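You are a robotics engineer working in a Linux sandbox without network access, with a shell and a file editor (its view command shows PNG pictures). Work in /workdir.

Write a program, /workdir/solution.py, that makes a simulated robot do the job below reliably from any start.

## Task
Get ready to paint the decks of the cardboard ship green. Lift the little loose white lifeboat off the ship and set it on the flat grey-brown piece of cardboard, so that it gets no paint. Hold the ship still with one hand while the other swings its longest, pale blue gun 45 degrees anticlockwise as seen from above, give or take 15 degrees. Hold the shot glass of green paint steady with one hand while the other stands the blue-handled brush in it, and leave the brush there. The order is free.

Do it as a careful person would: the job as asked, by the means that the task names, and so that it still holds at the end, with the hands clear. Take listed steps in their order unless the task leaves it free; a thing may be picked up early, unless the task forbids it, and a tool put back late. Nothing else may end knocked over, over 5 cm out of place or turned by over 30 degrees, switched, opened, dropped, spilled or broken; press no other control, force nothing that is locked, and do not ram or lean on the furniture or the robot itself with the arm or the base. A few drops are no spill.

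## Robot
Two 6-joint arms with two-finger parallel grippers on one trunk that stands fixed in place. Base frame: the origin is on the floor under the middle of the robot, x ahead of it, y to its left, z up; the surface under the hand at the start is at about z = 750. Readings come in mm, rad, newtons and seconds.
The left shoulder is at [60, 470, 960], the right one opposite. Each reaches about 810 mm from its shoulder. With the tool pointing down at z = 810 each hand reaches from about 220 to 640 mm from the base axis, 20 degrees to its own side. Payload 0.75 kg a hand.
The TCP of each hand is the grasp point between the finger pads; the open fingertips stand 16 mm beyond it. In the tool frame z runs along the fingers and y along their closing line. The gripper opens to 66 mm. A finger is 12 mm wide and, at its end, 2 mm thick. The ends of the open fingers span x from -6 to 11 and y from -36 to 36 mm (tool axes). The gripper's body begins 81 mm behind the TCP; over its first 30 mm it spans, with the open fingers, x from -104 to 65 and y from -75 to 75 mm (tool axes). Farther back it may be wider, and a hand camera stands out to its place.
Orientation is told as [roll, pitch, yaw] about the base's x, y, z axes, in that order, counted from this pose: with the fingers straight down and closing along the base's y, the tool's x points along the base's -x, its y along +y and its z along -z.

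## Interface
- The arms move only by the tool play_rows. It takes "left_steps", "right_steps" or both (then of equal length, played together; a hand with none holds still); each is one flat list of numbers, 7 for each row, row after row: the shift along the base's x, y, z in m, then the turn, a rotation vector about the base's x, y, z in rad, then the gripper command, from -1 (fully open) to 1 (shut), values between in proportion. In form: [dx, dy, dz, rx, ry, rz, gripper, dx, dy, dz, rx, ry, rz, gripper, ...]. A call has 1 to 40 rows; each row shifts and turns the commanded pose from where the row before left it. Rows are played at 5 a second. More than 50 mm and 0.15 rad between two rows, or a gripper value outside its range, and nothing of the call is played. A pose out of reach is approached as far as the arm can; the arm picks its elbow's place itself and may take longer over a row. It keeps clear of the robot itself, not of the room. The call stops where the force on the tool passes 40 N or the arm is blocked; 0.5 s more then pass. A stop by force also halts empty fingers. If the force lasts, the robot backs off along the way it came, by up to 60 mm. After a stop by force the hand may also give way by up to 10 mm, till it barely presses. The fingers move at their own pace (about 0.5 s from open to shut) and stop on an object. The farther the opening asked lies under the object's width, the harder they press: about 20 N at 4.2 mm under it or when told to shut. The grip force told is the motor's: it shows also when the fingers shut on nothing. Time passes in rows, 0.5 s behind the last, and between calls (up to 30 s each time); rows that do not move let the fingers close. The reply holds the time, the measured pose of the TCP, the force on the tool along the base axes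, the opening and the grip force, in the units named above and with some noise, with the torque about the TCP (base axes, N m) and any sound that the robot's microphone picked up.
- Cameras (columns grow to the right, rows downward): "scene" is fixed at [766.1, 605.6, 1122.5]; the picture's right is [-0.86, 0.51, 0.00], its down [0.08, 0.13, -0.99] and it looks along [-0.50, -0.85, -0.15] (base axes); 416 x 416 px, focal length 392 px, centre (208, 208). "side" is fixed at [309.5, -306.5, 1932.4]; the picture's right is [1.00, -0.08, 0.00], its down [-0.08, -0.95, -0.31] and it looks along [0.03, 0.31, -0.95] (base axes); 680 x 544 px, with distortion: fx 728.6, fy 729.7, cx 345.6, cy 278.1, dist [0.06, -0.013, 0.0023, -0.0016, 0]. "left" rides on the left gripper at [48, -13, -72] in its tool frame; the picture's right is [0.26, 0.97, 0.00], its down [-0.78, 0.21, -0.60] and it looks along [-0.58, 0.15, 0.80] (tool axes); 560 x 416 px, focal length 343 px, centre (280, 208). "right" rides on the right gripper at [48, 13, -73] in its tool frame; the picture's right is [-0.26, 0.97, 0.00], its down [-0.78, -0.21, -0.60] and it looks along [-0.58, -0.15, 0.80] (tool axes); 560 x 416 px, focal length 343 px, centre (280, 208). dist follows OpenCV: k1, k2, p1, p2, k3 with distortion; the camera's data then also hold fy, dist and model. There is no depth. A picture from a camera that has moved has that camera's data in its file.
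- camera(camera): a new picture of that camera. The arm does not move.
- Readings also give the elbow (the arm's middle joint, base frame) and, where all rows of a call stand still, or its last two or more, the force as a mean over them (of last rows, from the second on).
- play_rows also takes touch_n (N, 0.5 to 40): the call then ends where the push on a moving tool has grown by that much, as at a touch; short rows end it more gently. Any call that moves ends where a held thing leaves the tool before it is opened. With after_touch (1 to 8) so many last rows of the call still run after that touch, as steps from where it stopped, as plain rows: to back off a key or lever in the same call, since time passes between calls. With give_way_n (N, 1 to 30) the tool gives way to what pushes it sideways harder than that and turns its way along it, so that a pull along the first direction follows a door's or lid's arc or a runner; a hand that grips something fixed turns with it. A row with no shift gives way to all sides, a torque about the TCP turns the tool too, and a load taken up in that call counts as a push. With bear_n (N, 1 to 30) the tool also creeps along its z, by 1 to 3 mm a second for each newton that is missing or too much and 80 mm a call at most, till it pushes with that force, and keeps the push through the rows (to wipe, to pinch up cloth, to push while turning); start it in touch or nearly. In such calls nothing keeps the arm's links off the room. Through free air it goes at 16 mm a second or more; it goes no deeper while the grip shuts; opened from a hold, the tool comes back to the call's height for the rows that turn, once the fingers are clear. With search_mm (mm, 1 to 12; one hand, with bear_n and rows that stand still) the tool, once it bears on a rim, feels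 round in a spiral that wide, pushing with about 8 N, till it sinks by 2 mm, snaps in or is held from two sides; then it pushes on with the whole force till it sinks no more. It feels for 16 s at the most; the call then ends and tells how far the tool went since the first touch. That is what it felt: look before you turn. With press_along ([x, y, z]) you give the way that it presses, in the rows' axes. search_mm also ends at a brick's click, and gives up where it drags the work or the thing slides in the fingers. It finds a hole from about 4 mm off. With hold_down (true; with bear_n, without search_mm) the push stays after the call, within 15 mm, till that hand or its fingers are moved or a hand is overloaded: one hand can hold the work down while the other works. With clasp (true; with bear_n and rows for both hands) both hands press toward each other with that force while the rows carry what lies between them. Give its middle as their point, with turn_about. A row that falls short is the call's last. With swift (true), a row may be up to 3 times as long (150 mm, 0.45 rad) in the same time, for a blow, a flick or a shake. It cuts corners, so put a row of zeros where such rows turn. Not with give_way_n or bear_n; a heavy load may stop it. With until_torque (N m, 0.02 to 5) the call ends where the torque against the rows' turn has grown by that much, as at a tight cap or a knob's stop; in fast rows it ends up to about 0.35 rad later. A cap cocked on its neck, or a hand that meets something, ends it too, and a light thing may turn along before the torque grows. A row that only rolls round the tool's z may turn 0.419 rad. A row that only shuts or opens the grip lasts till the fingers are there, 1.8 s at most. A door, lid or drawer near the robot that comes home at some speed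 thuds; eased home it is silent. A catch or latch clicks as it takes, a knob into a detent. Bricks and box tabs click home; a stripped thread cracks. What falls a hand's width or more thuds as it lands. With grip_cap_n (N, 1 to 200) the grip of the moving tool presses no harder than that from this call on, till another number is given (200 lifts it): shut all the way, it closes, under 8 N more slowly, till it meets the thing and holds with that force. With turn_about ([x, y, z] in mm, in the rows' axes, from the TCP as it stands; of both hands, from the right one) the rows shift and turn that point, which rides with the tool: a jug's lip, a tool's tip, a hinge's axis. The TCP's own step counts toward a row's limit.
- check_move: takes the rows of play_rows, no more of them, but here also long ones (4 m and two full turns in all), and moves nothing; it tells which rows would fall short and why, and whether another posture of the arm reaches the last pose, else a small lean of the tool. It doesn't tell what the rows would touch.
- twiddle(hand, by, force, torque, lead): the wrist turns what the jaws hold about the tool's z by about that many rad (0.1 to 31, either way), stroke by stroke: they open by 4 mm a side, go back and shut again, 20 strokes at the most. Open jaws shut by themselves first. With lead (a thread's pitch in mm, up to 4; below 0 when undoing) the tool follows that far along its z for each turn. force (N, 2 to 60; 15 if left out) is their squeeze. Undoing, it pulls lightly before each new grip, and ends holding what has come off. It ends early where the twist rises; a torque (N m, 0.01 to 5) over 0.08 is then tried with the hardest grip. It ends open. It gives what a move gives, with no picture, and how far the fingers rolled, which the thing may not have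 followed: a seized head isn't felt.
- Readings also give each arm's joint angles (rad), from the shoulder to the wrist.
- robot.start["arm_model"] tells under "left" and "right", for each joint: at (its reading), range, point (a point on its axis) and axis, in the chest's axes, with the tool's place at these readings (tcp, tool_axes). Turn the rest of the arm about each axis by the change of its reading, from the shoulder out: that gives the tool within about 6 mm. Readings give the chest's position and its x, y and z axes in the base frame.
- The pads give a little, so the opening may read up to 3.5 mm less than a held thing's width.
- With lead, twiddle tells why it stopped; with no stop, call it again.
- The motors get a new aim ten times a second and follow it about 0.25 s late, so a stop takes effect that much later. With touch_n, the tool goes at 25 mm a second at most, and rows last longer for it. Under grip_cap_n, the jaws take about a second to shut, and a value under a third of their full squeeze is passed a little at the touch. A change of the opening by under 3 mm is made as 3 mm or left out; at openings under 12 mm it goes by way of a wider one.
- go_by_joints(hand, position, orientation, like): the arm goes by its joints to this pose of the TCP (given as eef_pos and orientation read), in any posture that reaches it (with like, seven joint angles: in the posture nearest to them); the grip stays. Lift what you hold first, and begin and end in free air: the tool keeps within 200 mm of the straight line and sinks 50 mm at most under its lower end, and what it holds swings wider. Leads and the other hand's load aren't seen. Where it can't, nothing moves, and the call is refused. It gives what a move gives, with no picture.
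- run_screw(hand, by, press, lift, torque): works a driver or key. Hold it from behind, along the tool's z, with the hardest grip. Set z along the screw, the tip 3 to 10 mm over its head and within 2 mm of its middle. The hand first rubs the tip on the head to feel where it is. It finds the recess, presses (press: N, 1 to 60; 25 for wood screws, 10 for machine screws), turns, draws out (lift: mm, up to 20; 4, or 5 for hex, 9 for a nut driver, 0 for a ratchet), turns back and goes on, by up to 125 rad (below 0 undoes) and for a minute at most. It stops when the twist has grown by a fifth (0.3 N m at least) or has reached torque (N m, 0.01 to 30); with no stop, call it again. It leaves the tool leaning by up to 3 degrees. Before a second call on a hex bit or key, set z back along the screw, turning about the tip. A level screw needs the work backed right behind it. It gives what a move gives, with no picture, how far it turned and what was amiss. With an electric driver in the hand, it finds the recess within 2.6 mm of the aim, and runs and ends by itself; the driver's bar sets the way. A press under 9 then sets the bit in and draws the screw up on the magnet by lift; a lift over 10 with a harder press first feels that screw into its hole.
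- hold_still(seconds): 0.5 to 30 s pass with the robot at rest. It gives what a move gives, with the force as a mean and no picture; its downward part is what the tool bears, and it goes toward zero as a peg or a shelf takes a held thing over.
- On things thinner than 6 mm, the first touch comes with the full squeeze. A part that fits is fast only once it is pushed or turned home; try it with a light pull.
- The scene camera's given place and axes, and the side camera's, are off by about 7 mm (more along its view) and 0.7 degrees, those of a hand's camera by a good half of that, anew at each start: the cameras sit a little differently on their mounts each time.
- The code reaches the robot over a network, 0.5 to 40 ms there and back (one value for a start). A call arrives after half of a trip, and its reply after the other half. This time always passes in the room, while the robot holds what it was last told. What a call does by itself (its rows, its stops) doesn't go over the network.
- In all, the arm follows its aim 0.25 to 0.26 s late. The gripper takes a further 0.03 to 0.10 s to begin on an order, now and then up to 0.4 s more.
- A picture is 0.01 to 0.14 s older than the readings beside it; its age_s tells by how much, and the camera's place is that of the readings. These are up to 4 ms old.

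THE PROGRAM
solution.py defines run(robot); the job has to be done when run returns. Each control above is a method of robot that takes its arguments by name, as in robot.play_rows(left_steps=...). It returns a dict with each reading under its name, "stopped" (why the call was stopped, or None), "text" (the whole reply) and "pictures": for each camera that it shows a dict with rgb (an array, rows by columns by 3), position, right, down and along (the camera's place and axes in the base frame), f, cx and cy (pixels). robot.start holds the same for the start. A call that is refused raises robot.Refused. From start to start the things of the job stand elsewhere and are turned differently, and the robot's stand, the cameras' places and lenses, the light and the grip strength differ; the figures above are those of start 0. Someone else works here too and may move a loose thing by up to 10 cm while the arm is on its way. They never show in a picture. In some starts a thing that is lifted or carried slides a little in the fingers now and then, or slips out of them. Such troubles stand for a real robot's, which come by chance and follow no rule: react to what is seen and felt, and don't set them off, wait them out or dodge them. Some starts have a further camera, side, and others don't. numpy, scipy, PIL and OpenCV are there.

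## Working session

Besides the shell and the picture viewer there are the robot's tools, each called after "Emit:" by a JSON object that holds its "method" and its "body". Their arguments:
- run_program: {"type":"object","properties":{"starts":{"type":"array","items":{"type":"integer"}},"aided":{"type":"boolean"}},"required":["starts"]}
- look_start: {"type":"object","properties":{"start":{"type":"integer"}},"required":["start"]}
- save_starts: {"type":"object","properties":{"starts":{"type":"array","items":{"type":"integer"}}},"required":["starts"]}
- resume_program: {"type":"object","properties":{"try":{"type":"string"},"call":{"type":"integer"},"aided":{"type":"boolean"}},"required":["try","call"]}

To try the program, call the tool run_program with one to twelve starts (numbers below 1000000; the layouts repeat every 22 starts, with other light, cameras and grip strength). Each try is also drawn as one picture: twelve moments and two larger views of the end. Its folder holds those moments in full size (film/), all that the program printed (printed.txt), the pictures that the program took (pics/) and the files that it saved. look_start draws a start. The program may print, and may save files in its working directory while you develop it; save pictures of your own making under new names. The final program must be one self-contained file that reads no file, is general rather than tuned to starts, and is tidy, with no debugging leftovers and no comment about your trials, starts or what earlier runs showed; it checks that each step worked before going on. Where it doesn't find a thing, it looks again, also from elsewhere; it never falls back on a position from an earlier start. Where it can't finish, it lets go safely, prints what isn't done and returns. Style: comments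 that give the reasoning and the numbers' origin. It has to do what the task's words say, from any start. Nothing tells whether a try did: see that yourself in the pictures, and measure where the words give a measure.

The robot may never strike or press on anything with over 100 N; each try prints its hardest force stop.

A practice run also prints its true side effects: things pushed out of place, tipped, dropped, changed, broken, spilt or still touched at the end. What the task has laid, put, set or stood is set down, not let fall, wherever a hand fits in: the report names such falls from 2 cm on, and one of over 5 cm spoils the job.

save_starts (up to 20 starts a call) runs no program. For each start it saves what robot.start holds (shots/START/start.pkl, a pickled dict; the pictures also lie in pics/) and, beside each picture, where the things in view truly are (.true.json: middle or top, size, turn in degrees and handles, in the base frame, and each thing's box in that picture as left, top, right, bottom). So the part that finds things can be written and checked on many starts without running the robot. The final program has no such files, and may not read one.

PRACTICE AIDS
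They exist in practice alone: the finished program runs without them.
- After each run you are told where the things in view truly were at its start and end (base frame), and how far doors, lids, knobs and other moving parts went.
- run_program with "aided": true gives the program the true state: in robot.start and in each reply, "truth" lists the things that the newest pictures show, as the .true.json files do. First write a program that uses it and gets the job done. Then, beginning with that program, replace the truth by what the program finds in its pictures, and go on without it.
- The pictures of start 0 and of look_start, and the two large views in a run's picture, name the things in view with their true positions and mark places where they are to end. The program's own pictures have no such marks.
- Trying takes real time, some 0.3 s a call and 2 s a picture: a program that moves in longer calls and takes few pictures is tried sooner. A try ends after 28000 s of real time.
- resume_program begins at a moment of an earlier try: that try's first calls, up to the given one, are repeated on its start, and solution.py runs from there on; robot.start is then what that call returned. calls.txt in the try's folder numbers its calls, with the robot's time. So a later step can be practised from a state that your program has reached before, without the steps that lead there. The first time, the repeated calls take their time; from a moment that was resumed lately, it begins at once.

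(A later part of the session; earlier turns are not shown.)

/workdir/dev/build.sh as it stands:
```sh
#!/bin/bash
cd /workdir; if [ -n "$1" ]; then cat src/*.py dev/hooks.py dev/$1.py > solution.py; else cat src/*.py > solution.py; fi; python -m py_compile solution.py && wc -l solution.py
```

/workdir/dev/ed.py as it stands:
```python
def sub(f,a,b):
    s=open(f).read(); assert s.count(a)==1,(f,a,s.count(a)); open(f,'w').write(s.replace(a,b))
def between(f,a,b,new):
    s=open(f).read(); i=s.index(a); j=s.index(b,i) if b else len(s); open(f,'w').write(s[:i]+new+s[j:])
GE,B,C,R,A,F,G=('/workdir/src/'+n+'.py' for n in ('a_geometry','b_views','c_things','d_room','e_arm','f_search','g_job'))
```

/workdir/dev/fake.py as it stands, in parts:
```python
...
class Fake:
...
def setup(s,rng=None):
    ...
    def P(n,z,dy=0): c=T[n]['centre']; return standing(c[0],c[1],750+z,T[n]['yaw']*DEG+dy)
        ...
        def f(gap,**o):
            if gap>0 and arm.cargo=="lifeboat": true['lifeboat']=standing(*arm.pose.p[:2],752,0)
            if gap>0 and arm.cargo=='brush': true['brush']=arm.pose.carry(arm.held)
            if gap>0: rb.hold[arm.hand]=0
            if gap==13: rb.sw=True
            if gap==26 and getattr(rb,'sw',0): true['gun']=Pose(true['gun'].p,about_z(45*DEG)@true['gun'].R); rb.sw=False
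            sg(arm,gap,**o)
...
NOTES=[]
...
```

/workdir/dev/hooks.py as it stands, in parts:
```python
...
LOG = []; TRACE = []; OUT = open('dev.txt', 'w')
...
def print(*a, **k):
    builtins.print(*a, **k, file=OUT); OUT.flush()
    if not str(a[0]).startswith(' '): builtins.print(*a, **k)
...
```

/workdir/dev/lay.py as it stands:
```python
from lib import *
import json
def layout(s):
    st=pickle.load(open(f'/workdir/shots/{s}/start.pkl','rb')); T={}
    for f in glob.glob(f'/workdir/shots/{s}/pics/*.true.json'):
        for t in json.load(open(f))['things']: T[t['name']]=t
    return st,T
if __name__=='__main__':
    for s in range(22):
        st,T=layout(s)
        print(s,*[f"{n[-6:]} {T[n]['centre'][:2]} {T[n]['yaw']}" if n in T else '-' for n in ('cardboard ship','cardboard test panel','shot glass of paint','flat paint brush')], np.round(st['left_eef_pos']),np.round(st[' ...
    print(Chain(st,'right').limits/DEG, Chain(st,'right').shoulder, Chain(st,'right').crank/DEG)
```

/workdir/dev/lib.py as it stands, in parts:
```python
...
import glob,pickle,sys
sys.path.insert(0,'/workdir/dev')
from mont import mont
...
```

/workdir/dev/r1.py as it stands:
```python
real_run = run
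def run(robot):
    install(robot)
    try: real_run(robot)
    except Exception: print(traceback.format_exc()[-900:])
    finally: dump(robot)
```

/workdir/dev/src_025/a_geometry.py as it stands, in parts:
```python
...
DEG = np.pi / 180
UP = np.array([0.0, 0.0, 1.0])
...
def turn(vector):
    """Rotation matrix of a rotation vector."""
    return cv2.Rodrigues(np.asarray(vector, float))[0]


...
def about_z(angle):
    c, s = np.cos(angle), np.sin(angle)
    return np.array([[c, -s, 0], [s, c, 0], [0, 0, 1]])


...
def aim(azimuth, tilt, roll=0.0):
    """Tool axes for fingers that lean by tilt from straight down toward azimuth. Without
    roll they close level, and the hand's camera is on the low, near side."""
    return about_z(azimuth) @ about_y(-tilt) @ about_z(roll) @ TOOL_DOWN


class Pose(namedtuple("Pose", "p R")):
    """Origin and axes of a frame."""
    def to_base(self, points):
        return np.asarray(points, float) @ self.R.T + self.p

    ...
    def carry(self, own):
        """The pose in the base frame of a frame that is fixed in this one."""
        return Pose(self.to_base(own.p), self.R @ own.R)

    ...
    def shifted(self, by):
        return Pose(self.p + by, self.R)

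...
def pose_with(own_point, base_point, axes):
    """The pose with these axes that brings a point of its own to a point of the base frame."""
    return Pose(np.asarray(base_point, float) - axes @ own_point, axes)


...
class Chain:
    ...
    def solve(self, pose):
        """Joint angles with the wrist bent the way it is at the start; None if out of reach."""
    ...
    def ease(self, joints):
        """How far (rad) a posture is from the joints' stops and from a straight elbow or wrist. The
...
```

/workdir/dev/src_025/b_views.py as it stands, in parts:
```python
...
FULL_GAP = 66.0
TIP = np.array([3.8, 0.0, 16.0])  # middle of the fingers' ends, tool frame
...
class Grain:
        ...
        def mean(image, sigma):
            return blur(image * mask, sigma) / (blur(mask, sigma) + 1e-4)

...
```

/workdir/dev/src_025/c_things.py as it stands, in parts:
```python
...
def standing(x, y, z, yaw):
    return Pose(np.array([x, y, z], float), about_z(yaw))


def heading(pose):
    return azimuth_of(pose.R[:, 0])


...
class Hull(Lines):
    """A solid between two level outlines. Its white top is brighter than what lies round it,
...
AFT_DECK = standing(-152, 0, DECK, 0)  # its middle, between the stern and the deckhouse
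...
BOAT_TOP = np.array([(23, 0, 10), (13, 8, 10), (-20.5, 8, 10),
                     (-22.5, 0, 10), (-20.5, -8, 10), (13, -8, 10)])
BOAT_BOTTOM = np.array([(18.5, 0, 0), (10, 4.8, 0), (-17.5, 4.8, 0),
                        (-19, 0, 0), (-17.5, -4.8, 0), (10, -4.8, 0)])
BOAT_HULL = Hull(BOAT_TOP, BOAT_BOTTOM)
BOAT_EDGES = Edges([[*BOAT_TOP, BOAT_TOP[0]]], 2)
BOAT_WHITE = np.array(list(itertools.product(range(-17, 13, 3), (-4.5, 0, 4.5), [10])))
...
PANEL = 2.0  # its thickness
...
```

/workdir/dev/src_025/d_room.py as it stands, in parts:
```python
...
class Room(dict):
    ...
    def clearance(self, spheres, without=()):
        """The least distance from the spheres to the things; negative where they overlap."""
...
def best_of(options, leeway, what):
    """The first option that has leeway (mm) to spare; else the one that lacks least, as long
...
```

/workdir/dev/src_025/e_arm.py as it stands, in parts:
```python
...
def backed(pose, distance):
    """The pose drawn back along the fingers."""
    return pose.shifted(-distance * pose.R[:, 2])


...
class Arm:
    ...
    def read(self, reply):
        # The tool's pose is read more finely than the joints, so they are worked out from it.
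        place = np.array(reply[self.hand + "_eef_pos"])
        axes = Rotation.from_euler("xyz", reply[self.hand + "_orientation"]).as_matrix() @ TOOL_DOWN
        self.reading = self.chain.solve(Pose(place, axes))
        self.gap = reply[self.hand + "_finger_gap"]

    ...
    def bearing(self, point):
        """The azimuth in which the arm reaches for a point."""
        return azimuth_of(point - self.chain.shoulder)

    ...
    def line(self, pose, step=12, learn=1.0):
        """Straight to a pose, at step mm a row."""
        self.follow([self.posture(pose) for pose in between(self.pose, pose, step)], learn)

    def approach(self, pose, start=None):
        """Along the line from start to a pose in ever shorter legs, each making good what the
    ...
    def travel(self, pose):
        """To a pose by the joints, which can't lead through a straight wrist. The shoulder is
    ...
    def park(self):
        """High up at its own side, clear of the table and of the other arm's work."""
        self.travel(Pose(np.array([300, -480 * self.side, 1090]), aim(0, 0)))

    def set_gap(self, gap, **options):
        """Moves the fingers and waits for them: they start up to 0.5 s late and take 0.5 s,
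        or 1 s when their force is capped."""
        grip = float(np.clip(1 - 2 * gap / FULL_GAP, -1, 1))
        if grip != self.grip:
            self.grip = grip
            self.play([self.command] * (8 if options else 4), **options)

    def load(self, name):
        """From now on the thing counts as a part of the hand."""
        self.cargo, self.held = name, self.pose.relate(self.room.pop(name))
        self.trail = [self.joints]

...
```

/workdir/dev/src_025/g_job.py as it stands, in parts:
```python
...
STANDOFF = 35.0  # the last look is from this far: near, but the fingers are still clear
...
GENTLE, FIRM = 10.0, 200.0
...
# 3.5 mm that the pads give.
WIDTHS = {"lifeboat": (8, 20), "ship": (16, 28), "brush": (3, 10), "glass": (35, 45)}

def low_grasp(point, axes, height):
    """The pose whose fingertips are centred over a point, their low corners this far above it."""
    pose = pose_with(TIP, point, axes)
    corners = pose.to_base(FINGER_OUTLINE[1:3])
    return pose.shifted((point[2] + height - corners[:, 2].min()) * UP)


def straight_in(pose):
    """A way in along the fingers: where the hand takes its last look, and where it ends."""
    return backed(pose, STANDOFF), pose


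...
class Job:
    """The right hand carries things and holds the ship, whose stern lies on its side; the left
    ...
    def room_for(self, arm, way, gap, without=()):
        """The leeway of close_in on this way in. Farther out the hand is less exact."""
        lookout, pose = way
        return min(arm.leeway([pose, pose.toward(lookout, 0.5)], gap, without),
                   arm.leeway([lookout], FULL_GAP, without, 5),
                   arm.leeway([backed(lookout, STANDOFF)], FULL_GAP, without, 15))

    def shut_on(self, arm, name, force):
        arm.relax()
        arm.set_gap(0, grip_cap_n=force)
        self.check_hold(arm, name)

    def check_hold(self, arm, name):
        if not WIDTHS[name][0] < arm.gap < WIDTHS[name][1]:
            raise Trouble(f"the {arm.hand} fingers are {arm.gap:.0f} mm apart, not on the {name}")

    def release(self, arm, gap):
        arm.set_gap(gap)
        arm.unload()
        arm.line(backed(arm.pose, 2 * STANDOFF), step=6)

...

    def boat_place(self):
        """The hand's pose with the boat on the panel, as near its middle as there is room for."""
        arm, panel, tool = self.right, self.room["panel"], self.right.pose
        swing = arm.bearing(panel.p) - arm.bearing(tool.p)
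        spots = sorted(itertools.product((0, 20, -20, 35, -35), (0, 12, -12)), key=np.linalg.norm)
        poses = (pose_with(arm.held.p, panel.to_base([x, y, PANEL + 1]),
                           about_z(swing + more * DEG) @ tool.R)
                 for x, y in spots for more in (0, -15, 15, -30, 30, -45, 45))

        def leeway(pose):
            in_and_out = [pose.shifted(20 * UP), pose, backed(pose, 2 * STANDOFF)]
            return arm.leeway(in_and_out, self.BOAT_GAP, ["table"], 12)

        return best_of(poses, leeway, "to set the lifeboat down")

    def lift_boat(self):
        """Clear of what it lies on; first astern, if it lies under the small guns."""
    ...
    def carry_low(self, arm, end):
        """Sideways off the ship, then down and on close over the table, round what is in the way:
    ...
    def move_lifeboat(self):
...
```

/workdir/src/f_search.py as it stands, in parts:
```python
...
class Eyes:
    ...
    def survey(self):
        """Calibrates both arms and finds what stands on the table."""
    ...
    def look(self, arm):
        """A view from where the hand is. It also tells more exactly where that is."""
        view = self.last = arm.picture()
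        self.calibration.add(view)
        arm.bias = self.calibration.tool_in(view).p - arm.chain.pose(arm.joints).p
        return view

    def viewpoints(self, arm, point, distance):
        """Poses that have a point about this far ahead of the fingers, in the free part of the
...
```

```bash
cd /workdir; cat dev/hooks.py; sed -n 150,200p src/a_geometry.py; ls dev | tr '\n' ' '; cat dev/fake.py | head -80; dev/build.sh r1
```

```text
# ---- dev hooks ----
import pickle, time, traceback
LOG = []; TRACE = []; OUT = open('dev.txt', 'w')
import builtins
def print(*a, **k):
    builtins.print(*a, **k, file=OUT); OUT.flush()
    if not str(a[0]).startswith(' '): builtins.print(*a, **k)
def install(robot):
    np.set_printoptions(precision=1, suppress=True, linewidth=200)
    pic = Arm.picture
    def picture(self):
        v = pic(self)
        LOG.append(dict(tag='s' if not self.calibration.mounts else str(len(LOG)), hand=v.hand, pic=dict(rgb=v.rgb, f=v.focal, cx=280., cy=208., position=v.told.p, right=v.told.R[:, 0], down=v.told.R[:, 1], along=v.told.R[:, 2]), joints=v.joints, gap=v.gap, room={k: tuple(p) for k, p in self.room.items()}))
        return v
    Arm.picture = picture
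    rd = Arm.read
    def read(self, reply):
        rd(self, reply)
        TRACE.append(dict(n=len(LOG), t=reply['time'], hand=self.hand, reading=self.reading, gap=self.gap, stopped=reply.get('stopped'), load=self.cargo, sag=getattr(self, 'sag', None), sound=[(k, reply[k]) for k in reply if 'sound' in k], truth={t['name']: t for t in reply.get('truth', []) if t['name'] in ('lifeboat', 'flat paint brush', 'shot glass of paint', 'cardboard test panel', 'cardboard ship')}))
    Arm.read = read
    FITS = []
    for cls, name in ((Lines, 'fit'), (Colours, 'spot')):
        def wrapit(f, name):
            def g(self, *a, **k):
                r = f(self, *a, **k); FITS.append(f'{name[0]}{r[1]:.2f}'); return r
            return g
        setattr(cls, name, wrapit(getattr(cls, name), name))
    note = Eyes.note
    def note2(self, name, views, *a, **k):
        old = self.room.get(name)
        r = note(self, name, views, *a, **k)
        if len(views) < 6 or not r: print(f' {len(LOG)-1}:{name}', *FITS, 'NONE' if not r else (r.p.round() if not old else f'd{old.to_own(r.p)[:2]} {wrap(heading(r)-heading(old))/DEG:.0f}'))
        FITS.clear()
        return r
    Eyes.note = note2
    for nm in ('brush_turn', 'brush_shift'):
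        def wr(f, nm):
            def g(self, *a):
                r = f(self, *a); print(f' {len(LOG)-1}:{nm}', *FITS, r if r is None or nm != 'brush_turn' else round(r / DEG, 1)); FITS.clear(); return r
            return g
        setattr(Eyes, nm, wr(getattr(Eyes, nm), nm))
    ms = Arm.miss
    def miss(self, pose):
        r = ms(self, pose); FITS2.append(round(float(r), 1)); return r
    Arm.miss = miss; FITS2 = []
    app = Arm.approach
    def app2(self, pose, *a, **k):
        app(self, pose, *a, **k); print(' approach', self.hand, self.pose.to_base(TIP) - pose.to_base(TIP), 'bias', self.bias, 'legs', *FITS2); FITS2.clear()
    Arm.approach = app2
    ch = Job.check_hold
    def ch2(self, arm, name):
        print(' hold', name, arm.gap); ch(self, arm, name)
    Job.check_hold = ch2
def dump(robot):
    st = {k: v for k, v in robot.start.items() if k != 'pictures'}
    pickle.dump(dict(log=LOG, start=st, trace=TRACE), open('log.pkl', 'wb'))
        if abs(cosine) >= 1:
            return None
        bend, waist = np.arccos(cosine), azimuth_of(reach)
        upper = (np.arctan2(np.hypot(*reach[:2]), reach[2])
                 - np.arctan2(self.fore * np.sin(bend), self.upper + self.fore * cosine))
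        rest = (about_z(waist) @ about_y(upper + bend)).T @ pose.R
        wrist = (np.arctan2(rest[1, 2], rest[0, 2]), np.arccos(np.clip(rest[2, 2], -1, 1)),
                 np.arctan2(rest[2, 1], -rest[2, 0]))
        return self.signs * [waist, upper - self.crank, bend + self.crank, *wrist]

    def ease(self, joints):
        """How far (rad) a posture is from the joints' stops and from a straight elbow or wrist. The
        margins cover the joints' offsets (to 6 degrees in the wrist) and their commands' lead."""
        if joints is None:
            return -np.inf
        stops = np.minimum(joints - self.limits[:, 0], self.limits[:, 1] - joints)
        stops -= [0.08, 0.045, 0.06, 0.13, 0.13, 0.13]
        return min(stops.min(), joints[2] - self.crank - 0.3, joints[4] - 0.3)
ba.py ba_005_start2.pkl ba_005_start3.pkl base0.py boatposes.pkl boatset.pkl boatset.py bt.py bt2.py bt3.py bt4.py bt5.py build.sh crop.py e1.py e2.py e3.py e4.py e5.py e6.py e7.py ed.py err.py fake.py fing.py fit.py hooks.py lay.py legs.py lib.py mont.py o0.txt o1.txt ov.py plane.py r1.py r2.py r3.py r4.py r4b.py recal.py rect.py sh.py show.py sm.py solution_014.py src_014 src_018 src_019 src_021 src_022 src_025 t1.py t10.py t11.py t12.py t13.py t14.py t15.py t16.py t17.py t18.py t19.py t2.py t20.py t3.py t4.py t5.py t6.py t7.py t8.py t9.py tab.py tr.py turn2.pkl turn3_021.pkl turn3_022.pkl turnset.pkl u1.py u10.py u11.py u12.py u13.py u14.py u2.py u3.py u4.py u5.py u6.py u7.py u8.py u9.py v1.py v2.py v3.py v4.py v5.py v6.py v7.py w1.py w2.py w3.py w4.py w5.py w6.py x1.py x2.py x3.py x4.py x5.py y1.py y2.py y3.py y4.py y5.py y6.py y7.py y8.py y9.py z1.py z2.py from lay import *
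import traceback,time
class Fake:
    Refused=KeyError
    def __init__(s,st):
        s.start=st; s.P={}; s.gap={}; s.hold={'left':0,'right':0}; s.t=0; s.calls=0
        for h in ('left','right'):
            s.P[h]=Pose(np.array(st[h+'_eef_pos'],float),Rotation.from_euler('xyz',st[h+'_orientation']).as_matrix()@TOOL_DOWN); s.gap[h]=66
    def reply(s):
        r={'stopped':None}
        for h,P in s.P.items():
            r[h+'_eef_pos']=P.p; r[h+'_orientation']=Rotation.from_matrix(P.R@TOOL_DOWN).as_euler('xyz'); r[h+'_finger_gap']=s.gap[h]
        return r
    def play_rows(s,**k):
        s.calls+=1
        for h in s.P:
            if h+'_steps' in k:
                for r in np.reshape(k[h+'_steps'],(-1,7)):
                    s.P[h]=Pose(s.P[h].p+r[:3]*1000,turn(r[3:6])@s.P[h].R); s.gap[h]=max(s.hold[h],33*(1-r[6])); s.t+=.2
        s.t+=.5
        return s.reply()
    def hold_still(s,seconds): return s.reply()
Arm.LEAD=np.zeros(6)
def setup(s,rng=None):
    st,T=layout(s); rb=Fake(st); job=Job(rb); room=job.room
    def P(n,z,dy=0): c=T[n]['centre']; return standing(c[0],c[1],750+z,T[n]['yaw']*DEG+dy)
    true=dict(ship=P('cardboard ship',0,np.pi),panel=P('cardboard test panel',0),glass=P('shot glass of paint',0),brush=P('flat paint brush',3.6))
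    sh=true['ship']; true['gun']=Pose(sh.to_base(GUN_PIVOT),sh.R); true['tower']=sh
    true['lifeboat']=Pose(sh.to_base([-152,-1,50]),about_z(6*DEG)@sh.R)
    if rng: true['lifeboat']=Pose(sh.to_base([rng.uniform(-180,-125),rng.uniform(-12,12),50]),about_z(rng.uniform(-20,20)*DEG)@sh.R)
    E=job.eyes
    for n in list(E.finders): E.finders[n]=(lambda n: lambda *a: true[n])(n)
    Arm.picture=lambda self: None
    E.look=lambda arm: None
    for a in job.arms:
        a.other.park(); list(E.tour(a,0))
    job.left.park()
    E.brush_turn=lambda *a: 0; E.brush_shift=lambda *a: np.zeros(3)
    for n in ('ship','gun','panel','glass','brush'): room[n]=true[n]
    W={'lifeboat':14,'ship':20,'glass':41,'brush':6}
    so=job.shut_on
    def shut(arm,name,*a): rb.hold[arm.hand]=W[name]; so(arm,name,*a); rb.hold[arm.hand]=0; rb.keep=name; rb.hold[arm.hand]=W[name]
    job.shut_on=shut
    sg=Arm.set_gap
    def setg(arm):
        def f(gap,**o):
            if gap>0 and arm.cargo=="lifeboat": true['lifeboat']=standing(*arm.pose.p[:2],752,0)
            if gap>0 and arm.cargo=='brush': true['brush']=arm.pose.carry(arm.held)
            if gap>0: rb.hold[arm.hand]=0
            if gap==13: rb.sw=True
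            if gap==26 and getattr(rb,'sw',0): true['gun']=Pose(true['gun'].p,about_z(45*DEG)@true['gun'].R); rb.sw=False
            sg(arm,gap,**o)
        return f
    for a in job.arms: a.set_gap=setg(a)
    return job,rb,true
NOTES=[]
_b=best_of
def best_of(options,leeway,what):
    n=[0]; 
    def l(o): n[0]+=1; return leeway(o)
    r=_b(options,l,what); s=leeway(r)
    if n[0]>1 and (s<0 or 'get to' not in what and 'look' not in what): NOTES.append(f"{what[:22]}#{n[0]}:{s:.0f}")
    return r
import lib; lib.best_of=best_of
if __name__=='__main__':
    steps=sys.argv[1].split(',')
    for s in (map(int,sys.argv[2].split(',')) if len(sys.argv)>2 and sys.argv[2]!='all' else range(22)):
        NOTES.clear(); t=time.time()
        try:
            job,rb,true=setup(s,np.random.default_rng(s) if len(sys.argv)>3 else None)
            for n in steps: getattr(job,n)()
            for a in job.arms: a.park()
        except Trouble as e: NOTES.append('FAIL '+str(e)+' @'+' '.join(f.name for f in traceback.extract_tb(e.__traceback__)[1:-2]))
        print(s,'%.0fs %d calls cpu%.1f'%(rb.t,rb.calls,time.time()-t),*dict.fromkeys(NOTES),sep=' | ')
1826 solution.py
```

Emit:
{"method": "run_program", "body": {"starts": [1012], "aided": true}}

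```text
start 1012: the program ran to its end; ended at 362 s after 237 calls; force stops 0; side effects: none; picture: runs/027_start1012/film.png
truly, at the start (base frame, mm): lifeboat middle [570.0, -118.0, 806.0], turned -90.0 degrees; cardboard test panel middle [235.0, 43.0, 751.0], turned -88.0 degrees; cardboard ship middle [585.0, 34.0, 843.0], turned -96.0 degrees; gun turret middle [593.0, 121.0, 849.0], turned to 0.0 degrees (shut 0.0, open 70.0); shot glass of paint middle [416.0, 53.0, 775.0], turned -105.0 degrees; flat paint brush middle [459.0, -113.0, 754.0], turned 83.0 degrees; red flag middle [584.0, 12.0, 938.0], turned -96.0 degrees
truly, at the end (base frame, mm): lifeboat middle [231.0, 44.0, 757.0], turned -54.0 degrees; cardboard test panel middle [235.0, 43.0, 751.0], turned -88.0 degrees; cardboard ship middle [585.0, 34.0, 843.0], turned -96.0 degrees; gun turret middle [583.0, 118.0, 849.0], turned to 42.6 degrees (shut 0.0, open 70.0); shot glass of paint middle [416.0, 53.0, 775.0], turned -105.0 degrees; flat paint brush middle [365.0, 44.0, 868.0], turned 6.0 degrees; round paint brush middle [465.0, -496.0, 753.0], turned 88.0 degrees; red paint pot cap middle [560.0, -515.0, 798.0], turned -90.0 degrees; empty shot glass middle [540.0, -425.0, 775.0], turned -90.0 degrees; red paint pot middle [560.0, -515.0, 775.0], turned -90.0 degrees; sponge middle [505.0, -325.0, 766.0]
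truly, parts that move: gun turret turns from 0 (shut) to 70 (open) degrees: 0 at the start, 0 to 42.6 on the way, 42.6 at the end; lamp arm turns from 0 (shut) to 35 (open) degrees: 0 at the start, 0 to 0 on the way, 0 at the end
All steps are done and checked.
```

```bash
cd /workdir; cat > /tmp/e1.py <<'EOF'
import sys; sys.path.insert(0,'/workdir/dev')
from ed import *
sub(C,'''BOAT_HULL = Hull(BOAT_TOP, BOAT_BOTTOM)
''','''BOAT_ENDS = np.array([0.0, 0, 10])  # midway between its bow's tip and its stern's
ON_SIDE = np.arctan2(10, 8 - 4.8)  # by so much it is rolled when it lies on a side: 72 degrees


def lying(roll):
    """The boat's own frame, rolled about its length, in a frame that stands under its middle."""
    axes = turn([roll, 0, 0])
    corners = np.r_[BOAT_TOP, BOAT_BOTTOM] @ axes.T
    return Pose(-np.array([0, corners[:, 1].mean(), corners[:, 2].min()]), axes)


def roll_of(pose):
    return np.arctan2(pose.R[2, 1], pose.R[2, 2])


BOAT_HULL = Hull(BOAT_TOP, BOAT_BOTTOM)
''')
sub(G,'''WIDTHS = {"lifeboat": (8, 20), "ship": (16, 28), "brush": (3, 10), "glass": (35, 45)}''',
'''WIDTHS = {"lifeboat": (8, 20), "lifeboat's ends": (36, 49), "ship": (16, 28), "brush": (3, 10),
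          "glass": (35, 45)}''')
sub(G,'''    def boat_place(self):
        """The hand's pose with the boat on the panel, as near its middle as there is room for."""
        arm, panel, tool = self.right, self.room["panel"], self.right.pose
        swing = arm.bearing(panel.p) - arm.bearing(tool.p)
        spots = sorted(itertools.product((0, 20, -20, 35, -35), (0, 12, -12)), key=np.linalg.norm)
        poses = (pose_with(arm.held.p, panel.to_base([x, y, PANEL + 1]),
                           about_z(swing + more * DEG) @ tool.R)
                 for x, y in spots for more in (0, -15, 15, -30, 30, -45, 45))

        def leeway(pose):
            in_and_out = [pose.shifted(20 * UP), pose, backed(pose, 2 * STANDOFF)]
            return arm.leeway(in_and_out, self.BOAT_GAP, ["table"], 12)

        return best_of(poses, leeway, "to set the lifeboat down")
''','''    def ends_grasp(self, roll):
        """By bow and stern, so that the wrist can roll the boat by this angle: the fingers lean
        against the roll by about half of it."""
        arm, boat = self.right, self.room["lifeboat"]
        middle = boat.to_base(BOAT_ENDS)
        ground = boat.to_base(np.r_[BOAT_TOP, BOAT_BOTTOM])[:, 2].min()

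        def poses():
            for lean, flip in itertools.product((30, 22, 40), (1, -1)):
                axes = aim(heading(boat) + flip * 90 * DEG, -np.sign(roll) * flip * lean * DEG)
                under = middle + (ground - middle[2]) * UP
                pose = low_grasp(under, axes, 0.8)
                tip = pose.to_base(TIP)
                yield pose.shifted((middle - tip) - axes[:, 2] * (middle - tip)[2] / axes[2, 2]
                                   if middle[2] > tip[2] else 0 * UP)

        return best_of(map(straight_in, poses()), lambda way: self.room_for(arm, way, FULL_GAP),
                       "to grasp the lifeboat by its ends")

    def boat_place(self, roll=0.0, gap=BOAT_GAP, panel=None):
        """The hand's pose with the boat on the panel, as near its middle as there is room for."""
        arm, panel, tool = self.right, panel or self.room["panel"], self.right.pose
        yaw = heading(tool.carry(arm.held)) + arm.bearing(panel.p) - arm.bearing(tool.p)
        spots = sorted(itertools.product((0, 20, -20, 35, -35), (0, 12, -12)), key=np.linalg.norm)
        boats = (standing(*panel.to_base([x, y, PANEL + 1]), yaw + more * DEG).carry(lying(roll))
                 for x, y in spots for more in (0, -15, 15, -30, 30, -45, 45, -90, 90, -135, 135))
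        poses = (pose_with(arm.held.p, boat.p, boat.R @ arm.held.R.T) for boat in boats)

        def leeway(pose):
            in_and_out = [pose.shifted(20 * UP), pose, backed(pose, 2 * STANDOFF)]
            return arm.leeway(in_and_out, gap, ["table"], 12)

        return best_of(poses, leeway, "to set the lifeboat down")
''')
EOF
python /tmp/e1.py
cat > dev/r5b.py <<'EOF'
# ---- tip the boat on purpose and take pictures of it ----
import random
def rolled_move(self, by, where):
    """Rolls the boat by an angle, from its pose in the room, and sets it down at a place."""
    arm = self.right
    boat = self.room['lifeboat']; after = roll_of(boat) + by
    lookout, pose = self.ends_grasp(by)
    arm.set_gap(FULL_GAP); arm.travel(backed(lookout, STANDOFF)); arm.line(lookout, step=6)
    self.eyes.look(arm); LOG[-1]['boat'] = tuple(boat)
    arm.approach(pose, lookout)
    self.shut_on(arm, "lifeboat's ends", GENTLE)
    arm.load('lifeboat')
    place = self.boat_place(after, FULL_GAP, where)
    self.lift_boat()
    self.carry_low(arm, place.shifted(20 * UP))
    self.check_hold(arm, "lifeboat's ends")
    arm.approach(place)
    self.eyes.look(arm)
    self.release(arm, FULL_GAP)
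def pictures(self):
    arm = self.right
    for pose in self.eyes.viewpoints(arm, self.room['lifeboat'].p, 140):
        arm.travel(pose); self.eyes.look(arm); LOG[-1]['boat'] = tuple(self.room['lifeboat'])
def free_spot(self):
    for _ in range(200):
        p, q = self.room['panel'].p, self.room['ship'].to_base(AFT_DECK.p)
        s = p + random.uniform(0.2, 0.9) * (q - p) + np.array([random.uniform(-60, 60), random.uniform(-60, 60), 0]); s[2] = self.calibration.table - PANEL
        if self.room.clearance(np.array([[*s, 0]]) + [0, 0, 20, 0], ['table']) > 75 and np.linalg.norm(s - p) > 110: return standing(*s, 0)
def work(self):
    self.eyes.survey()
    self.move_lifeboat()
    sign = random.choice([1, -1])
    spots = [self.room['panel'], free_spot(self)]; random.shuffle(spots)
    def settle(roll):
        b = self.room['lifeboat']; m = b.to_base([0, 0, 5]); z = b.to_base(np.r_[BOAT_TOP, BOAT_BOTTOM])[:, 2].min() - 1
        self.room['lifeboat'] = standing(m[0], m[1], z, heading(b)).carry(lying(roll))
    print('to side', sign, spots[0] is self.room['panel'])
    rolled_move(self, sign * ON_SIDE, spots[0]); settle(sign * ON_SIDE); pictures(self)
    print('over')
    rolled_move(self, sign * 78 * DEG, spots[1]); settle(np.pi); pictures(self)
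    print('back to side')
    sign = random.choice([1, -1])
    rolled_move(self, -sign * 78 * DEG, spots[1]); settle(sign * ON_SIDE); pictures(self)
    print('upright')
    rolled_move(self, -sign * ON_SIDE, self.room['panel']); settle(0); pictures(self)
    self.right.park()
    return []
Job.work = work
EOF
cat dev/r1.py dev/r5b.py > dev/r5.py; dev/build.sh r5
```

```text
1909 solution.py
```

Emit:
{"method": "run_program", "body": {"starts": [100,101,102], "aided": true}}

```text
start 100: the program ran to its end; ended at 152 s after 99 calls; force stops 0; side effects: none; picture: runs/028_start100/film.png
truly, at the start (base frame, mm): lifeboat middle [570.0, -118.0, 806.0], turned -90.0 degrees; cardboard test panel middle [269.0, -11.0, 751.0], turned -137.0 degrees; cardboard ship middle [585.0, 34.0, 843.0], turned -96.0 degrees; gun turret middle [593.0, 121.0, 849.0], turned to 0.0 degrees (shut 0.0, open 70.0); shot glass of paint middle [447.0, 119.0, 775.0], turned -80.0 degrees; flat paint brush middle [397.0, -104.0, 754.0], turned 85.0 degrees; red flag middle [584.0, 12.0, 938.0], turned -96.0 degrees
truly, at the end (base frame, mm): lifeboat middle [264.0, -9.0, 757.0], turned -61.0 degrees; cardboard test panel middle [269.0, -11.0, 751.0], turned -137.0 degrees; cardboard ship middle [584.0, 35.0, 843.0], turned -96.0 degrees; gun turret middle [593.0, 122.0, 849.0], turned to -0.1 degrees (shut 0.0, open 70.0); shot glass of paint middle [447.0, 119.0, 775.0], turned -80.0 degrees; flat paint brush middle [397.0, -104.0, 754.0], turned 85.0 degrees; sponge middle [505.0, -325.0, 766.0]; red flag middle [583.0, 13.0, 938.0], turned -96.0 degrees; empty shot glass middle [540.0, -425.0, 775.0], turned -90.0 degrees
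truly, parts that move: gun turret turns from 0 (shut) to 70 (open) degrees: 0 at the start, -0.1 to 0 on the way, -0.1 at the end; lamp arm turns from 0 (shut) to 35 (open) degrees: 0 at the start, 0 to 0 on the way, 0 at the end; dryer switch slides from 0 (shut) to 22 (open) mm: -0 at the start, -0 to -0 on the way, -0 at the end
Traceback (most recent call last):
  File "solution.py", line 1859, in run
    try: real_run(robot)
         ~~~~~~~~^^^^^^^
  File "solution.py", line 1796, in run
    undone = Job(robot).work()
  File "solution.py", line 1894, in work
    spots = [self.room['panel'], free_spot(self)]; random.shuffle(spots)
                                 ~~~~~~~~~^^^^^^
  File "solution.py", line 1888, in free_spot
    s = p + random.uniform(0.2, 0.9) * (q - p) + np.array([random.uniform(-60, 60), random.uniform(-60, 60), 0]); s[2] = self.calibration.table - PANEL
                                                                                                                         ^^^^^^^^^^^^^^^^
AttributeError: 'Job' object has no attribute 'calibration'

start 101: the program ran to its end; ended at 144 s after 92 calls; force stops 0; side effects: none; picture: runs/028_start101/film.png
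truly, at the start (base frame, mm): lifeboat middle [520.0, -168.0, 806.0], turned -90.0 degrees; cardboard test panel middle [243.0, 45.0, 751.0], turned 110.0 degrees; cardboard ship middle [535.0, -16.0, 843.0], turned -96.0 degrees; gun turret middle [543.0, 71.0, 849.0], turned to 0.0 degrees (shut 0.0, open 70.0); shot glass of paint middle [362.0, 30.0, 775.0], turned -172.0 degrees; flat paint brush middle [388.0, -180.0, 754.0], turned 102.0 degrees; red flag middle [534.0, -38.0, 938.0], turned -96.0 degrees; sponge middle [455.0, -375.0, 766.0]
truly, at the end (base frame, mm): lifeboat middle [244.0, 45.0, 757.0], turned -50.0 degrees; cardboard test panel middle [243.0, 45.0, 751.0], turned 110.0 degrees; cardboard ship middle [535.0, -15.0, 843.0], turned -95.0 degrees; gun turret middle [543.0, 72.0, 849.0], turned to -0.2 degrees (shut 0.0, open 70.0); shot glass of paint middle [362.0, 30.0, 775.0], turned -172.0 degrees; flat paint brush middle [388.0, -180.0, 754.0], turned 102.0 degrees; sponge middle [455.0, -375.0, 766.0]; lamp arm middle [634.0, 369.0, 1353.0], turned to 0.0 degrees (shut 0.0, open 35.0)
truly, parts that move: gun turret turns from 0 (shut) to 70 (open) degrees: 0 at the start, -0.2 to 0 on the way, -0.2 at the end; lamp arm turns from 0 (shut) to 35 (open) degrees: 0 at the start, 0 to 0 on the way, 0 at the end
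Traceback (most recent call last):
  File "solution.py", line 1859, in run
    try: real_run(robot)
         ~~~~~~~~^^^^^^^
  File "solution.py", line 1796, in run
    undone = Job(robot).work()
  File "solution.py", line 1894, in work
    spots = [self.room['panel'], free_spot(self)]; random.shuffle(spots)
                                 ~~~~~~~~~^^^^^^
  File "solution.py", line 1888, in free_spot
    s = p + random.uniform(0.2, 0.9) * (q - p) + np.array([random.uniform(-60, 60), random.uniform(-60, 60), 0]); s[2] = self.calibration.table - PANEL
                                                                                                                         ^^^^^^^^^^^^^^^^
AttributeError: 'Job' object has no attribute 'calibration'

start 102: the program ran to its end; ended at 150 s after 97 calls; force stops 0; side effects: none; picture: runs/028_start102/film.png
truly, at the start (base frame, mm): lifeboat middle [520.0, -168.0, 806.0], turned -90.0 degrees; cardboard test panel middle [292.0, -221.0, 751.0], turned 12.0 degrees; cardboard ship middle [535.0, -16.0, 843.0], turned -96.0 degrees; gun turret middle [543.0, 71.0, 849.0], turned to 0.0 degrees (shut 0.0, open 70.0); shot glass of paint middle [401.0, 63.0, 775.0], turned -28.0 degrees; flat paint brush middle [410.0, -163.0, 754.0], turned 83.0 degrees; red flag middle [534.0, -38.0, 938.0], turned -96.0 degrees; sponge middle [455.0, -375.0, 766.0]
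truly, at the end (base frame, mm): lifeboat middle [291.0, -221.0, 757.0], turned -81.0 degrees; cardboard test panel middle [295.0, -219.0, 751.0], turned 12.0 degrees; cardboard ship middle [535.0, -15.0, 843.0], turned -95.0 degrees; gun turret middle [543.0, 71.0, 849.0], turned to -0.5 degrees (shut 0.0, open 70.0); shot glass of paint middle [401.0, 63.0, 775.0], turned -28.0 degrees; flat paint brush middle [410.0, -163.0, 754.0], turned 83.0 degrees; sponge middle [455.0, -375.0, 766.0]; empty shot glass middle [490.0, -475.0, 775.0], turned -90.0 degrees; round paint brush middle [415.0, -546.0, 753.0], turned 88.0 degrees; rinse jar middle [590.0, -410.0, 792.0], turned -90.0 degrees; red paint pot cap middle [510.0, -565.0, 798.0], turned -90.0 degrees; red paint pot middle [510.0, -565.0, 775.0], turned -90.0 degrees; red flag middle [534.0, -37.0, 938.0], turned -95.0 degrees; lamp arm middle [634.0, 369.0, 1353.0], turned to 0.0 degrees (shut 0.0, open 35.0)
truly, parts that move: gun turret turns from 0 (shut) to 70 (open) degrees: 0 at the start, -0.5 to 0 on the way, -0.5 at the end; lamp arm turns from 0 (shut) to 35 (open) degrees: 0 at the start, 0 to 0 on the way, 0 at the end
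Traceback (most recent call last):
  File "solution.py", line 1859, in run
    try: real_run(robot)
         ~~~~~~~~^^^^^^^
  File "solution.py", line 1796, in run
    undone = Job(robot).work()
  File "solution.py", line 1894, in work
    spots = [self.room['panel'], free_spot(self)]; random.shuffle(spots)
                                 ~~~~~~~~~^^^^^^
  File "solution.py", line 1888, in free_spot
    s = p + random.uniform(0.2, 0.9) * (q - p) + np.array([random.uniform(-60, 60), random.uniform(-60, 60), 0]); s[2] = self.calibration.table - PANEL
                                                                                                                         ^^^^^^^^^^^^^^^^
AttributeError: 'Job' object has no attribute 'calibration'
```

```bash
cd /workdir; sed -i 's/s\[2\] = self.calibration.table - PANEL/s[2] = self.eyes.calibration.table - PANEL/' dev/r5b.py; cat dev/r1.py dev/r5b.py > dev/r5.py
cat > dev/f5.py <<'EOF'
from fake import *
import fake, lib
LOG=[{}]
exec(open('/workdir/dev/r5b.py').read())
for s in range(22):
    NOTES.clear()
    try:
        job,rb,true=setup(s); job.eyes.survey=lambda: None
        so=job.shut_on
        def shut(arm,name,*a):
            if name=="lifeboat's ends": rb.hold['right']=44; Job.shut_on(job,arm,name,*a)
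            else: so(arm,name,*a)
        job.shut_on=shut
        import builtins; print=lambda *a: NOTES.append(a[0])
        job.work()
    except Trouble as e: NOTES.append('FAIL '+str(e)+' @'+' '.join(f.name for f in traceback.extract_tb(e.__traceback__)[1:-2]))
    builtins.print(s,*[n for n in NOTES if 'bring' not in n],sep=' | ')
EOF
cd dev; python -W ignore f5.py 2>&1 | cut -c1-420
```

```text
0 | to carry the lifeboat#8:1 | to side | FAIL there is no room to grasp the lifeboat by its ends @work rolled_move ends_grasp
1 | to carry the lifeboat#7:1 | to side | over | back to side | upright
2 | to carry the lifeboat#8:2 | to side | FAIL there is no room to grasp the lifeboat by its ends @work rolled_move ends_grasp
3 | to carry the lifeboat#8:1 | to side | to grasp the lifeboat #6:-4 | FAIL there is no room to carry the lifeboat @work rolled_move carry_low
4 | to carry the lifeboat#8:1 | to side | to grasp the lifeboat #6:-1 | to set the lifeboat do#109:2 | FAIL there is no room to carry the lifeboat @work rolled_move carry_low
5 | to carry the lifeboat#7:1 | to side | over | to carry the lifeboat#48:-3 | back to side | upright
6 | to carry the lifeboat#10:4 | to side | FAIL there is no room to grasp the lifeboat by its ends @work rolled_move ends_grasp
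7 | to set the lifeboat do#3:11 | to carry the lifeboat#8:4 | to side | FAIL there is no room to grasp the lifeboat by its ends @work rolled_move ends_grasp
8 | to carry the lifeboat#8:4 | to side | over | back to side | to set the lifeboat do#69:4 | upright | to set the lifeboat do#12:3
9 | to carry the lifeboat#8:2 | to side | FAIL there is no room to grasp the lifeboat by its ends @work rolled_move ends_grasp
10 | to carry the lifeboat#8:3 | to side | to set the lifeboat do#10:1 | to carry the lifeboat#25:6 | over | to set the lifeboat do#2:16 | to carry the lifeboat#48:-3 | back to side | upright
11 | to carry the lifeboat#8:4 | to side | to set the lifeboat do#23:5 | over | to set the lifeboat do#23:2 | to carry the lifeboat#48:-3 | back to side | upright
12 | to carry the lifeboat#8:3 | to side | to grasp the lifeboat #4:1 | FAIL there is no room to carry the lifeboat @work rolled_move carry_low
13 | to carry the lifeboat#10:5 | to side | FAIL there is no room to grasp the lifeboat by its ends @work rolled_move ends_grasp
14 | to carry the lifeboat#7:3 | to side | over | to carry the lifeboat#48:-3 | back to side | upright
15 | to carry the lifeboat#8:4 | to side | to set the lifeboat do#7:27 | to carry the lifeboat#25:6 | over | to set the lifeboat do#11:8 | FAIL there is no room to carry the lifeboat @work rolled_move carry_low
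16 | to carry the lifeboat#7:4 | to side | to set the lifeboat do#2:10 | over | FAIL there is no room to grasp the lifeboat by its ends @work rolled_move ends_grasp
17 | to carry the lifeboat#10:4 | to side | FAIL there is no room to grasp the lifeboat by its ends @work rolled_move ends_grasp
18 | to carry the lifeboat#7:2 | to side | over | to carry the lifeboat#48:-3 | back to side | upright
19 | to carry the lifeboat#10:5 | to side | FAIL there is no room to grasp the lifeboat by its ends @work rolled_move ends_grasp
20 | to carry the lifeboat#10:5 | to side | FAIL there is no room to grasp the lifeboat by its ends @work rolled_move ends_grasp
21 | to carry the lifeboat#8:5 | to side | to set the lifeboat do#8:11 | to carry the lifeboat#25:4 | over | FAIL there is no room to grasp the lifeboat by its ends @work rolled_move ends_grasp
```

```bash
cd /workdir/dev; cat > f6.py <<'EOF'
from fake import *
job,rb,true=setup(0); print(np.round(job.right.chain.limits/DEG)); print(job.right.chain.upper,job.right.chain.fore,job.right.chain.hand,job.right.chain.shoulder)
for s in (0,2,3,6,7,13):
    job,rb,true=setup(s); arm=job.right; P=job.room['panel'].p
    print('layout',s,P.round(),'bearing',round(arm.bearing(P)/DEG),'glass',job.room['glass'].p.round())
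    for tilt in (-40,-30,-22,22,30,40,50):
        row=[]
        for az in range(0,360,20):
            pose=low_grasp(P+[0,0,2],aim(arm.bearing(P)+az*DEG,tilt*DEG),0.8)
            way=straight_in(pose)
            r=job.room_for(arm,way,FULL_GAP)
            e=min(100*arm.chain.ease(arm.solve(p)) for p in (pose,way[0],backed(pose,70)))
            row.append(('%4.0f'%max(r,-99))+('e' if e<=r+0.01 else ' '))
        print('%4d'%tilt,*row)
EOF
python -W ignore f6.py
```

```text
[[-175.  175.]
 [-104.   70.]
 [   2.  178.]
 [-175.  175.]
 [-105.  126.]
 [-175.  175.]]
305.83668844662833 300.00754990499826 199.74616391810883 [  60. -470.  960.]
layout 0 [235.  43. 750.] bearing 71 glass [416.  53. 750.]
 -40  -99e  -99e  -99e  -99e  -71   -71   -71   -71   -71   -25e  -17     3     3     3   -21   -99e  -99e  -99e
 -30  -99e  -99e  -99e  -99e  -44   -44   -44   -44   -44   -22e  -13     3     3     3    -3   -99e  -99e  -99e
 -22  -99e  -99e  -99e  -99e  -24   -24   -24   -24   -24   -22e   -9     3     3     3     3   -99e  -99e  -99e
  22  -12    -7     3     3     3     3   -13e  -99e  -99e  -99e  -99e  -99e  -21   -21   -21   -21   -21   -19 
  30  -18   -11     3     3     3     3   -99e  -99e  -99e  -99e  -99e  -99e  -99e  -34   -34   -34   -34   -26 
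  40  -28e  -16     3     3     3    -4e  -99e  -99e  -99e  -99e  -99e  -99e  -99e  -51   -51   -51   -51   -38 
  50  -22e  -16     3     3     3   -99e  -99e  -99e  -99e  -99e  -99e  -99e  -99e  -99e  -59   -59   -59   -53 
layout 2 [256.  12. 750.] bearing 68 glass [391. 107. 750.]
 -40  -99e  -99e  -99e  -99e  -71   -71   -71   -71   -60   -22e    0e    3     3     3     3   -99e  -99e  -99e
 -30  -99e  -99e  -99e  -99e  -44   -44   -44   -44   -44   -22e    1e    3     3     3     3   -99e  -99e  -99e
 -22  -99e  -99e  -99e  -24   -24   -24   -24   -24   -24   -22e    3     3     3     3     3     3   -99e  -99e
  22   -0     3     3     3     3     3     3   -99e  -99e  -99e  -99e  -99e   -1   -15   -21   -21   -17    -2 
  30  -12e    2e    3     3     3     3   -14e  -99e  -99e  -99e  -99e  -99e  -14e  -24   -33   -33   -27   -14 
  40  -23e   -1e    3     3     3     3   -99e  -99e  -99e  -99e  -99e  -99e  -99e  -38   -42   -43   -38   -30 
  50  -22e   -2     3     3     3    -6e  -99e  -99e  -99e  -99e  -99e  -99e  -99e  -53   -59   -59   -53   -43 
layout 3 [239. -58. 750.] bearing 67 glass [425. 103. 750.]
 -40  -99e  -99e  -32   -65   -71   -71   -71   -71   -71   -22e  -18     3     3     3     3     3   -15e  -99e
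 -30    3    -8   -21   -44   -44   -44   -44   -44   -44   -30e  -14     3     3     3     3     3     3     3 
 -22    3    -5   -14   -24   -24   -24   -24   -24   -24   -22e   -9     3     3     3     3     3     3     3 
  22  -11    -7     3     3     3     3     3     3     3   -22e   -4   -10   -13   -21   -21   -21   -21   -20 
  30  -28e  -11     3     3     3     3     3     3     3   -22e   -6   -17   -19   -34   -34   -34   -34   -27 
  40  -22e  -17     3     3     3     3     3    -2e  -99e  -99e  -99e  -27   -32   -48   -51   -51   -51   -38 
  50  -22e  -19     3     3     3     3     1e  -99e  -99e  -99e  -99e  -99e  -50   -59   -59   -59   -59   -53 
layout 6 [233.  -1. 750.] bearing 70 glass [357. 138. 750.]
 -40  -99e  -99e  -99e  -99e  -71   -71   -71   -71   -71   -22e  -20     3     3     3     3   -99e  -99e  -99e
 -30  -99e  -99e  -99e  -44   -44   -44   -44   -44   -44   -22e  -16     3     3     3     3     3   -99e  -99e
 -22  -99e  -99e  -16   -24   -24   -24   -24   -24   -24   -22e  -11     3     3     3     3     3     3   -99e
  22  -12    -9     2     3     3     3     3     3    -5e  -99e   -9   -12   -21   -21   -21   -21   -21   -21 
  30  -16e  -13     3     3     3     3     3   -99e  -99e  -99e  -99e  -99e  -29   -34   -34   -34   -34   -30 
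  40  -22e  -19     3     3     3     3   -99e  -99e  -99e  -99e  -99e  -99e  -99e  -51   -51   -51   -51   -38 
  50  -22e  -20     3     3     3     3   -99e  -99e  -99e  -99e  -99e  -99e  -99e  -59   -59   -59   -59   -53 
layout 7 [ 229. -161.  750.] bearing 61 glass [330. -27. 750.]
 -40  -35   -12   -33   -62   -71   -71   -71   -71   -71   -22e  -33    -9     3     3     3     3     3   -28 
 -30   -8   -12   -22   -44   -44   -44   -44   -44   -44   -30e  -22    -9     3     3     3     3     3    -7 
 -22    3    -9   -15   -24   -24   -24   -24   -24   -18   -27e  -12e   -7     3     3     3     3     3     3 
  22  -25e  -11e   -6     3     3     3     3     3    -0e  -22e   -8   -13   -17   -21   -21   -21   -21   -13 
  30  -27e  -18    -8     3     3     3     3     3    -2e  -22e  -10   -18   -22   -34   -34   -34   -34   -34 
  40  -22e  -28    -9     3     3     3     3     3    -3e  -22e  -13   -28   -33   -51   -51   -51   -51   -50 
  50  -22e  -28    -7     3     3     3     3     3   -14   -22e  -11   -39   -50   -59   -59   -59   -59   -42 
layout 13 [243.  45. 750.] bearing 70 glass [362.  30. 750.]
 -40  -99e  -99e  -99e  -99e  -99e  -71   -71   -71   -67   -26e   -9     3     3     3   -99e  -99e  -99e  -99e
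 -30  -99e  -99e  -99e  -99e  -44   -44   -44   -44   -44   -22e   -7     3     3     3    -7   -99e  -99e  -99e
 -22  -99e  -99e  -99e  -99e  -24   -24   -24   -24   -24   -22e   -4     3     3     3     3   -99e  -99e  -99e
  22   -9    -2     3     3     3     3   -99e  -99e  -99e  -99e  -99e  -99e  -99e  -21   -21   -21   -21   -12 
  30  -16    -5     3     3     3     2   -99e  -99e  -99e  -99e  -99e  -99e  -99e  -34   -34   -34   -34   -19 
  40  -29e   -9     3     3   -12   -19e  -99e  -99e  -99e  -99e  -99e  -99e  -99e  -47   -51   -51   -47   -32 
  50  -22e  -10     3    -3   -12   -99e  -99e  -99e  -99e  -99e  -99e  -99e  -99e  -99e  -59   -59   -59   -52 
```

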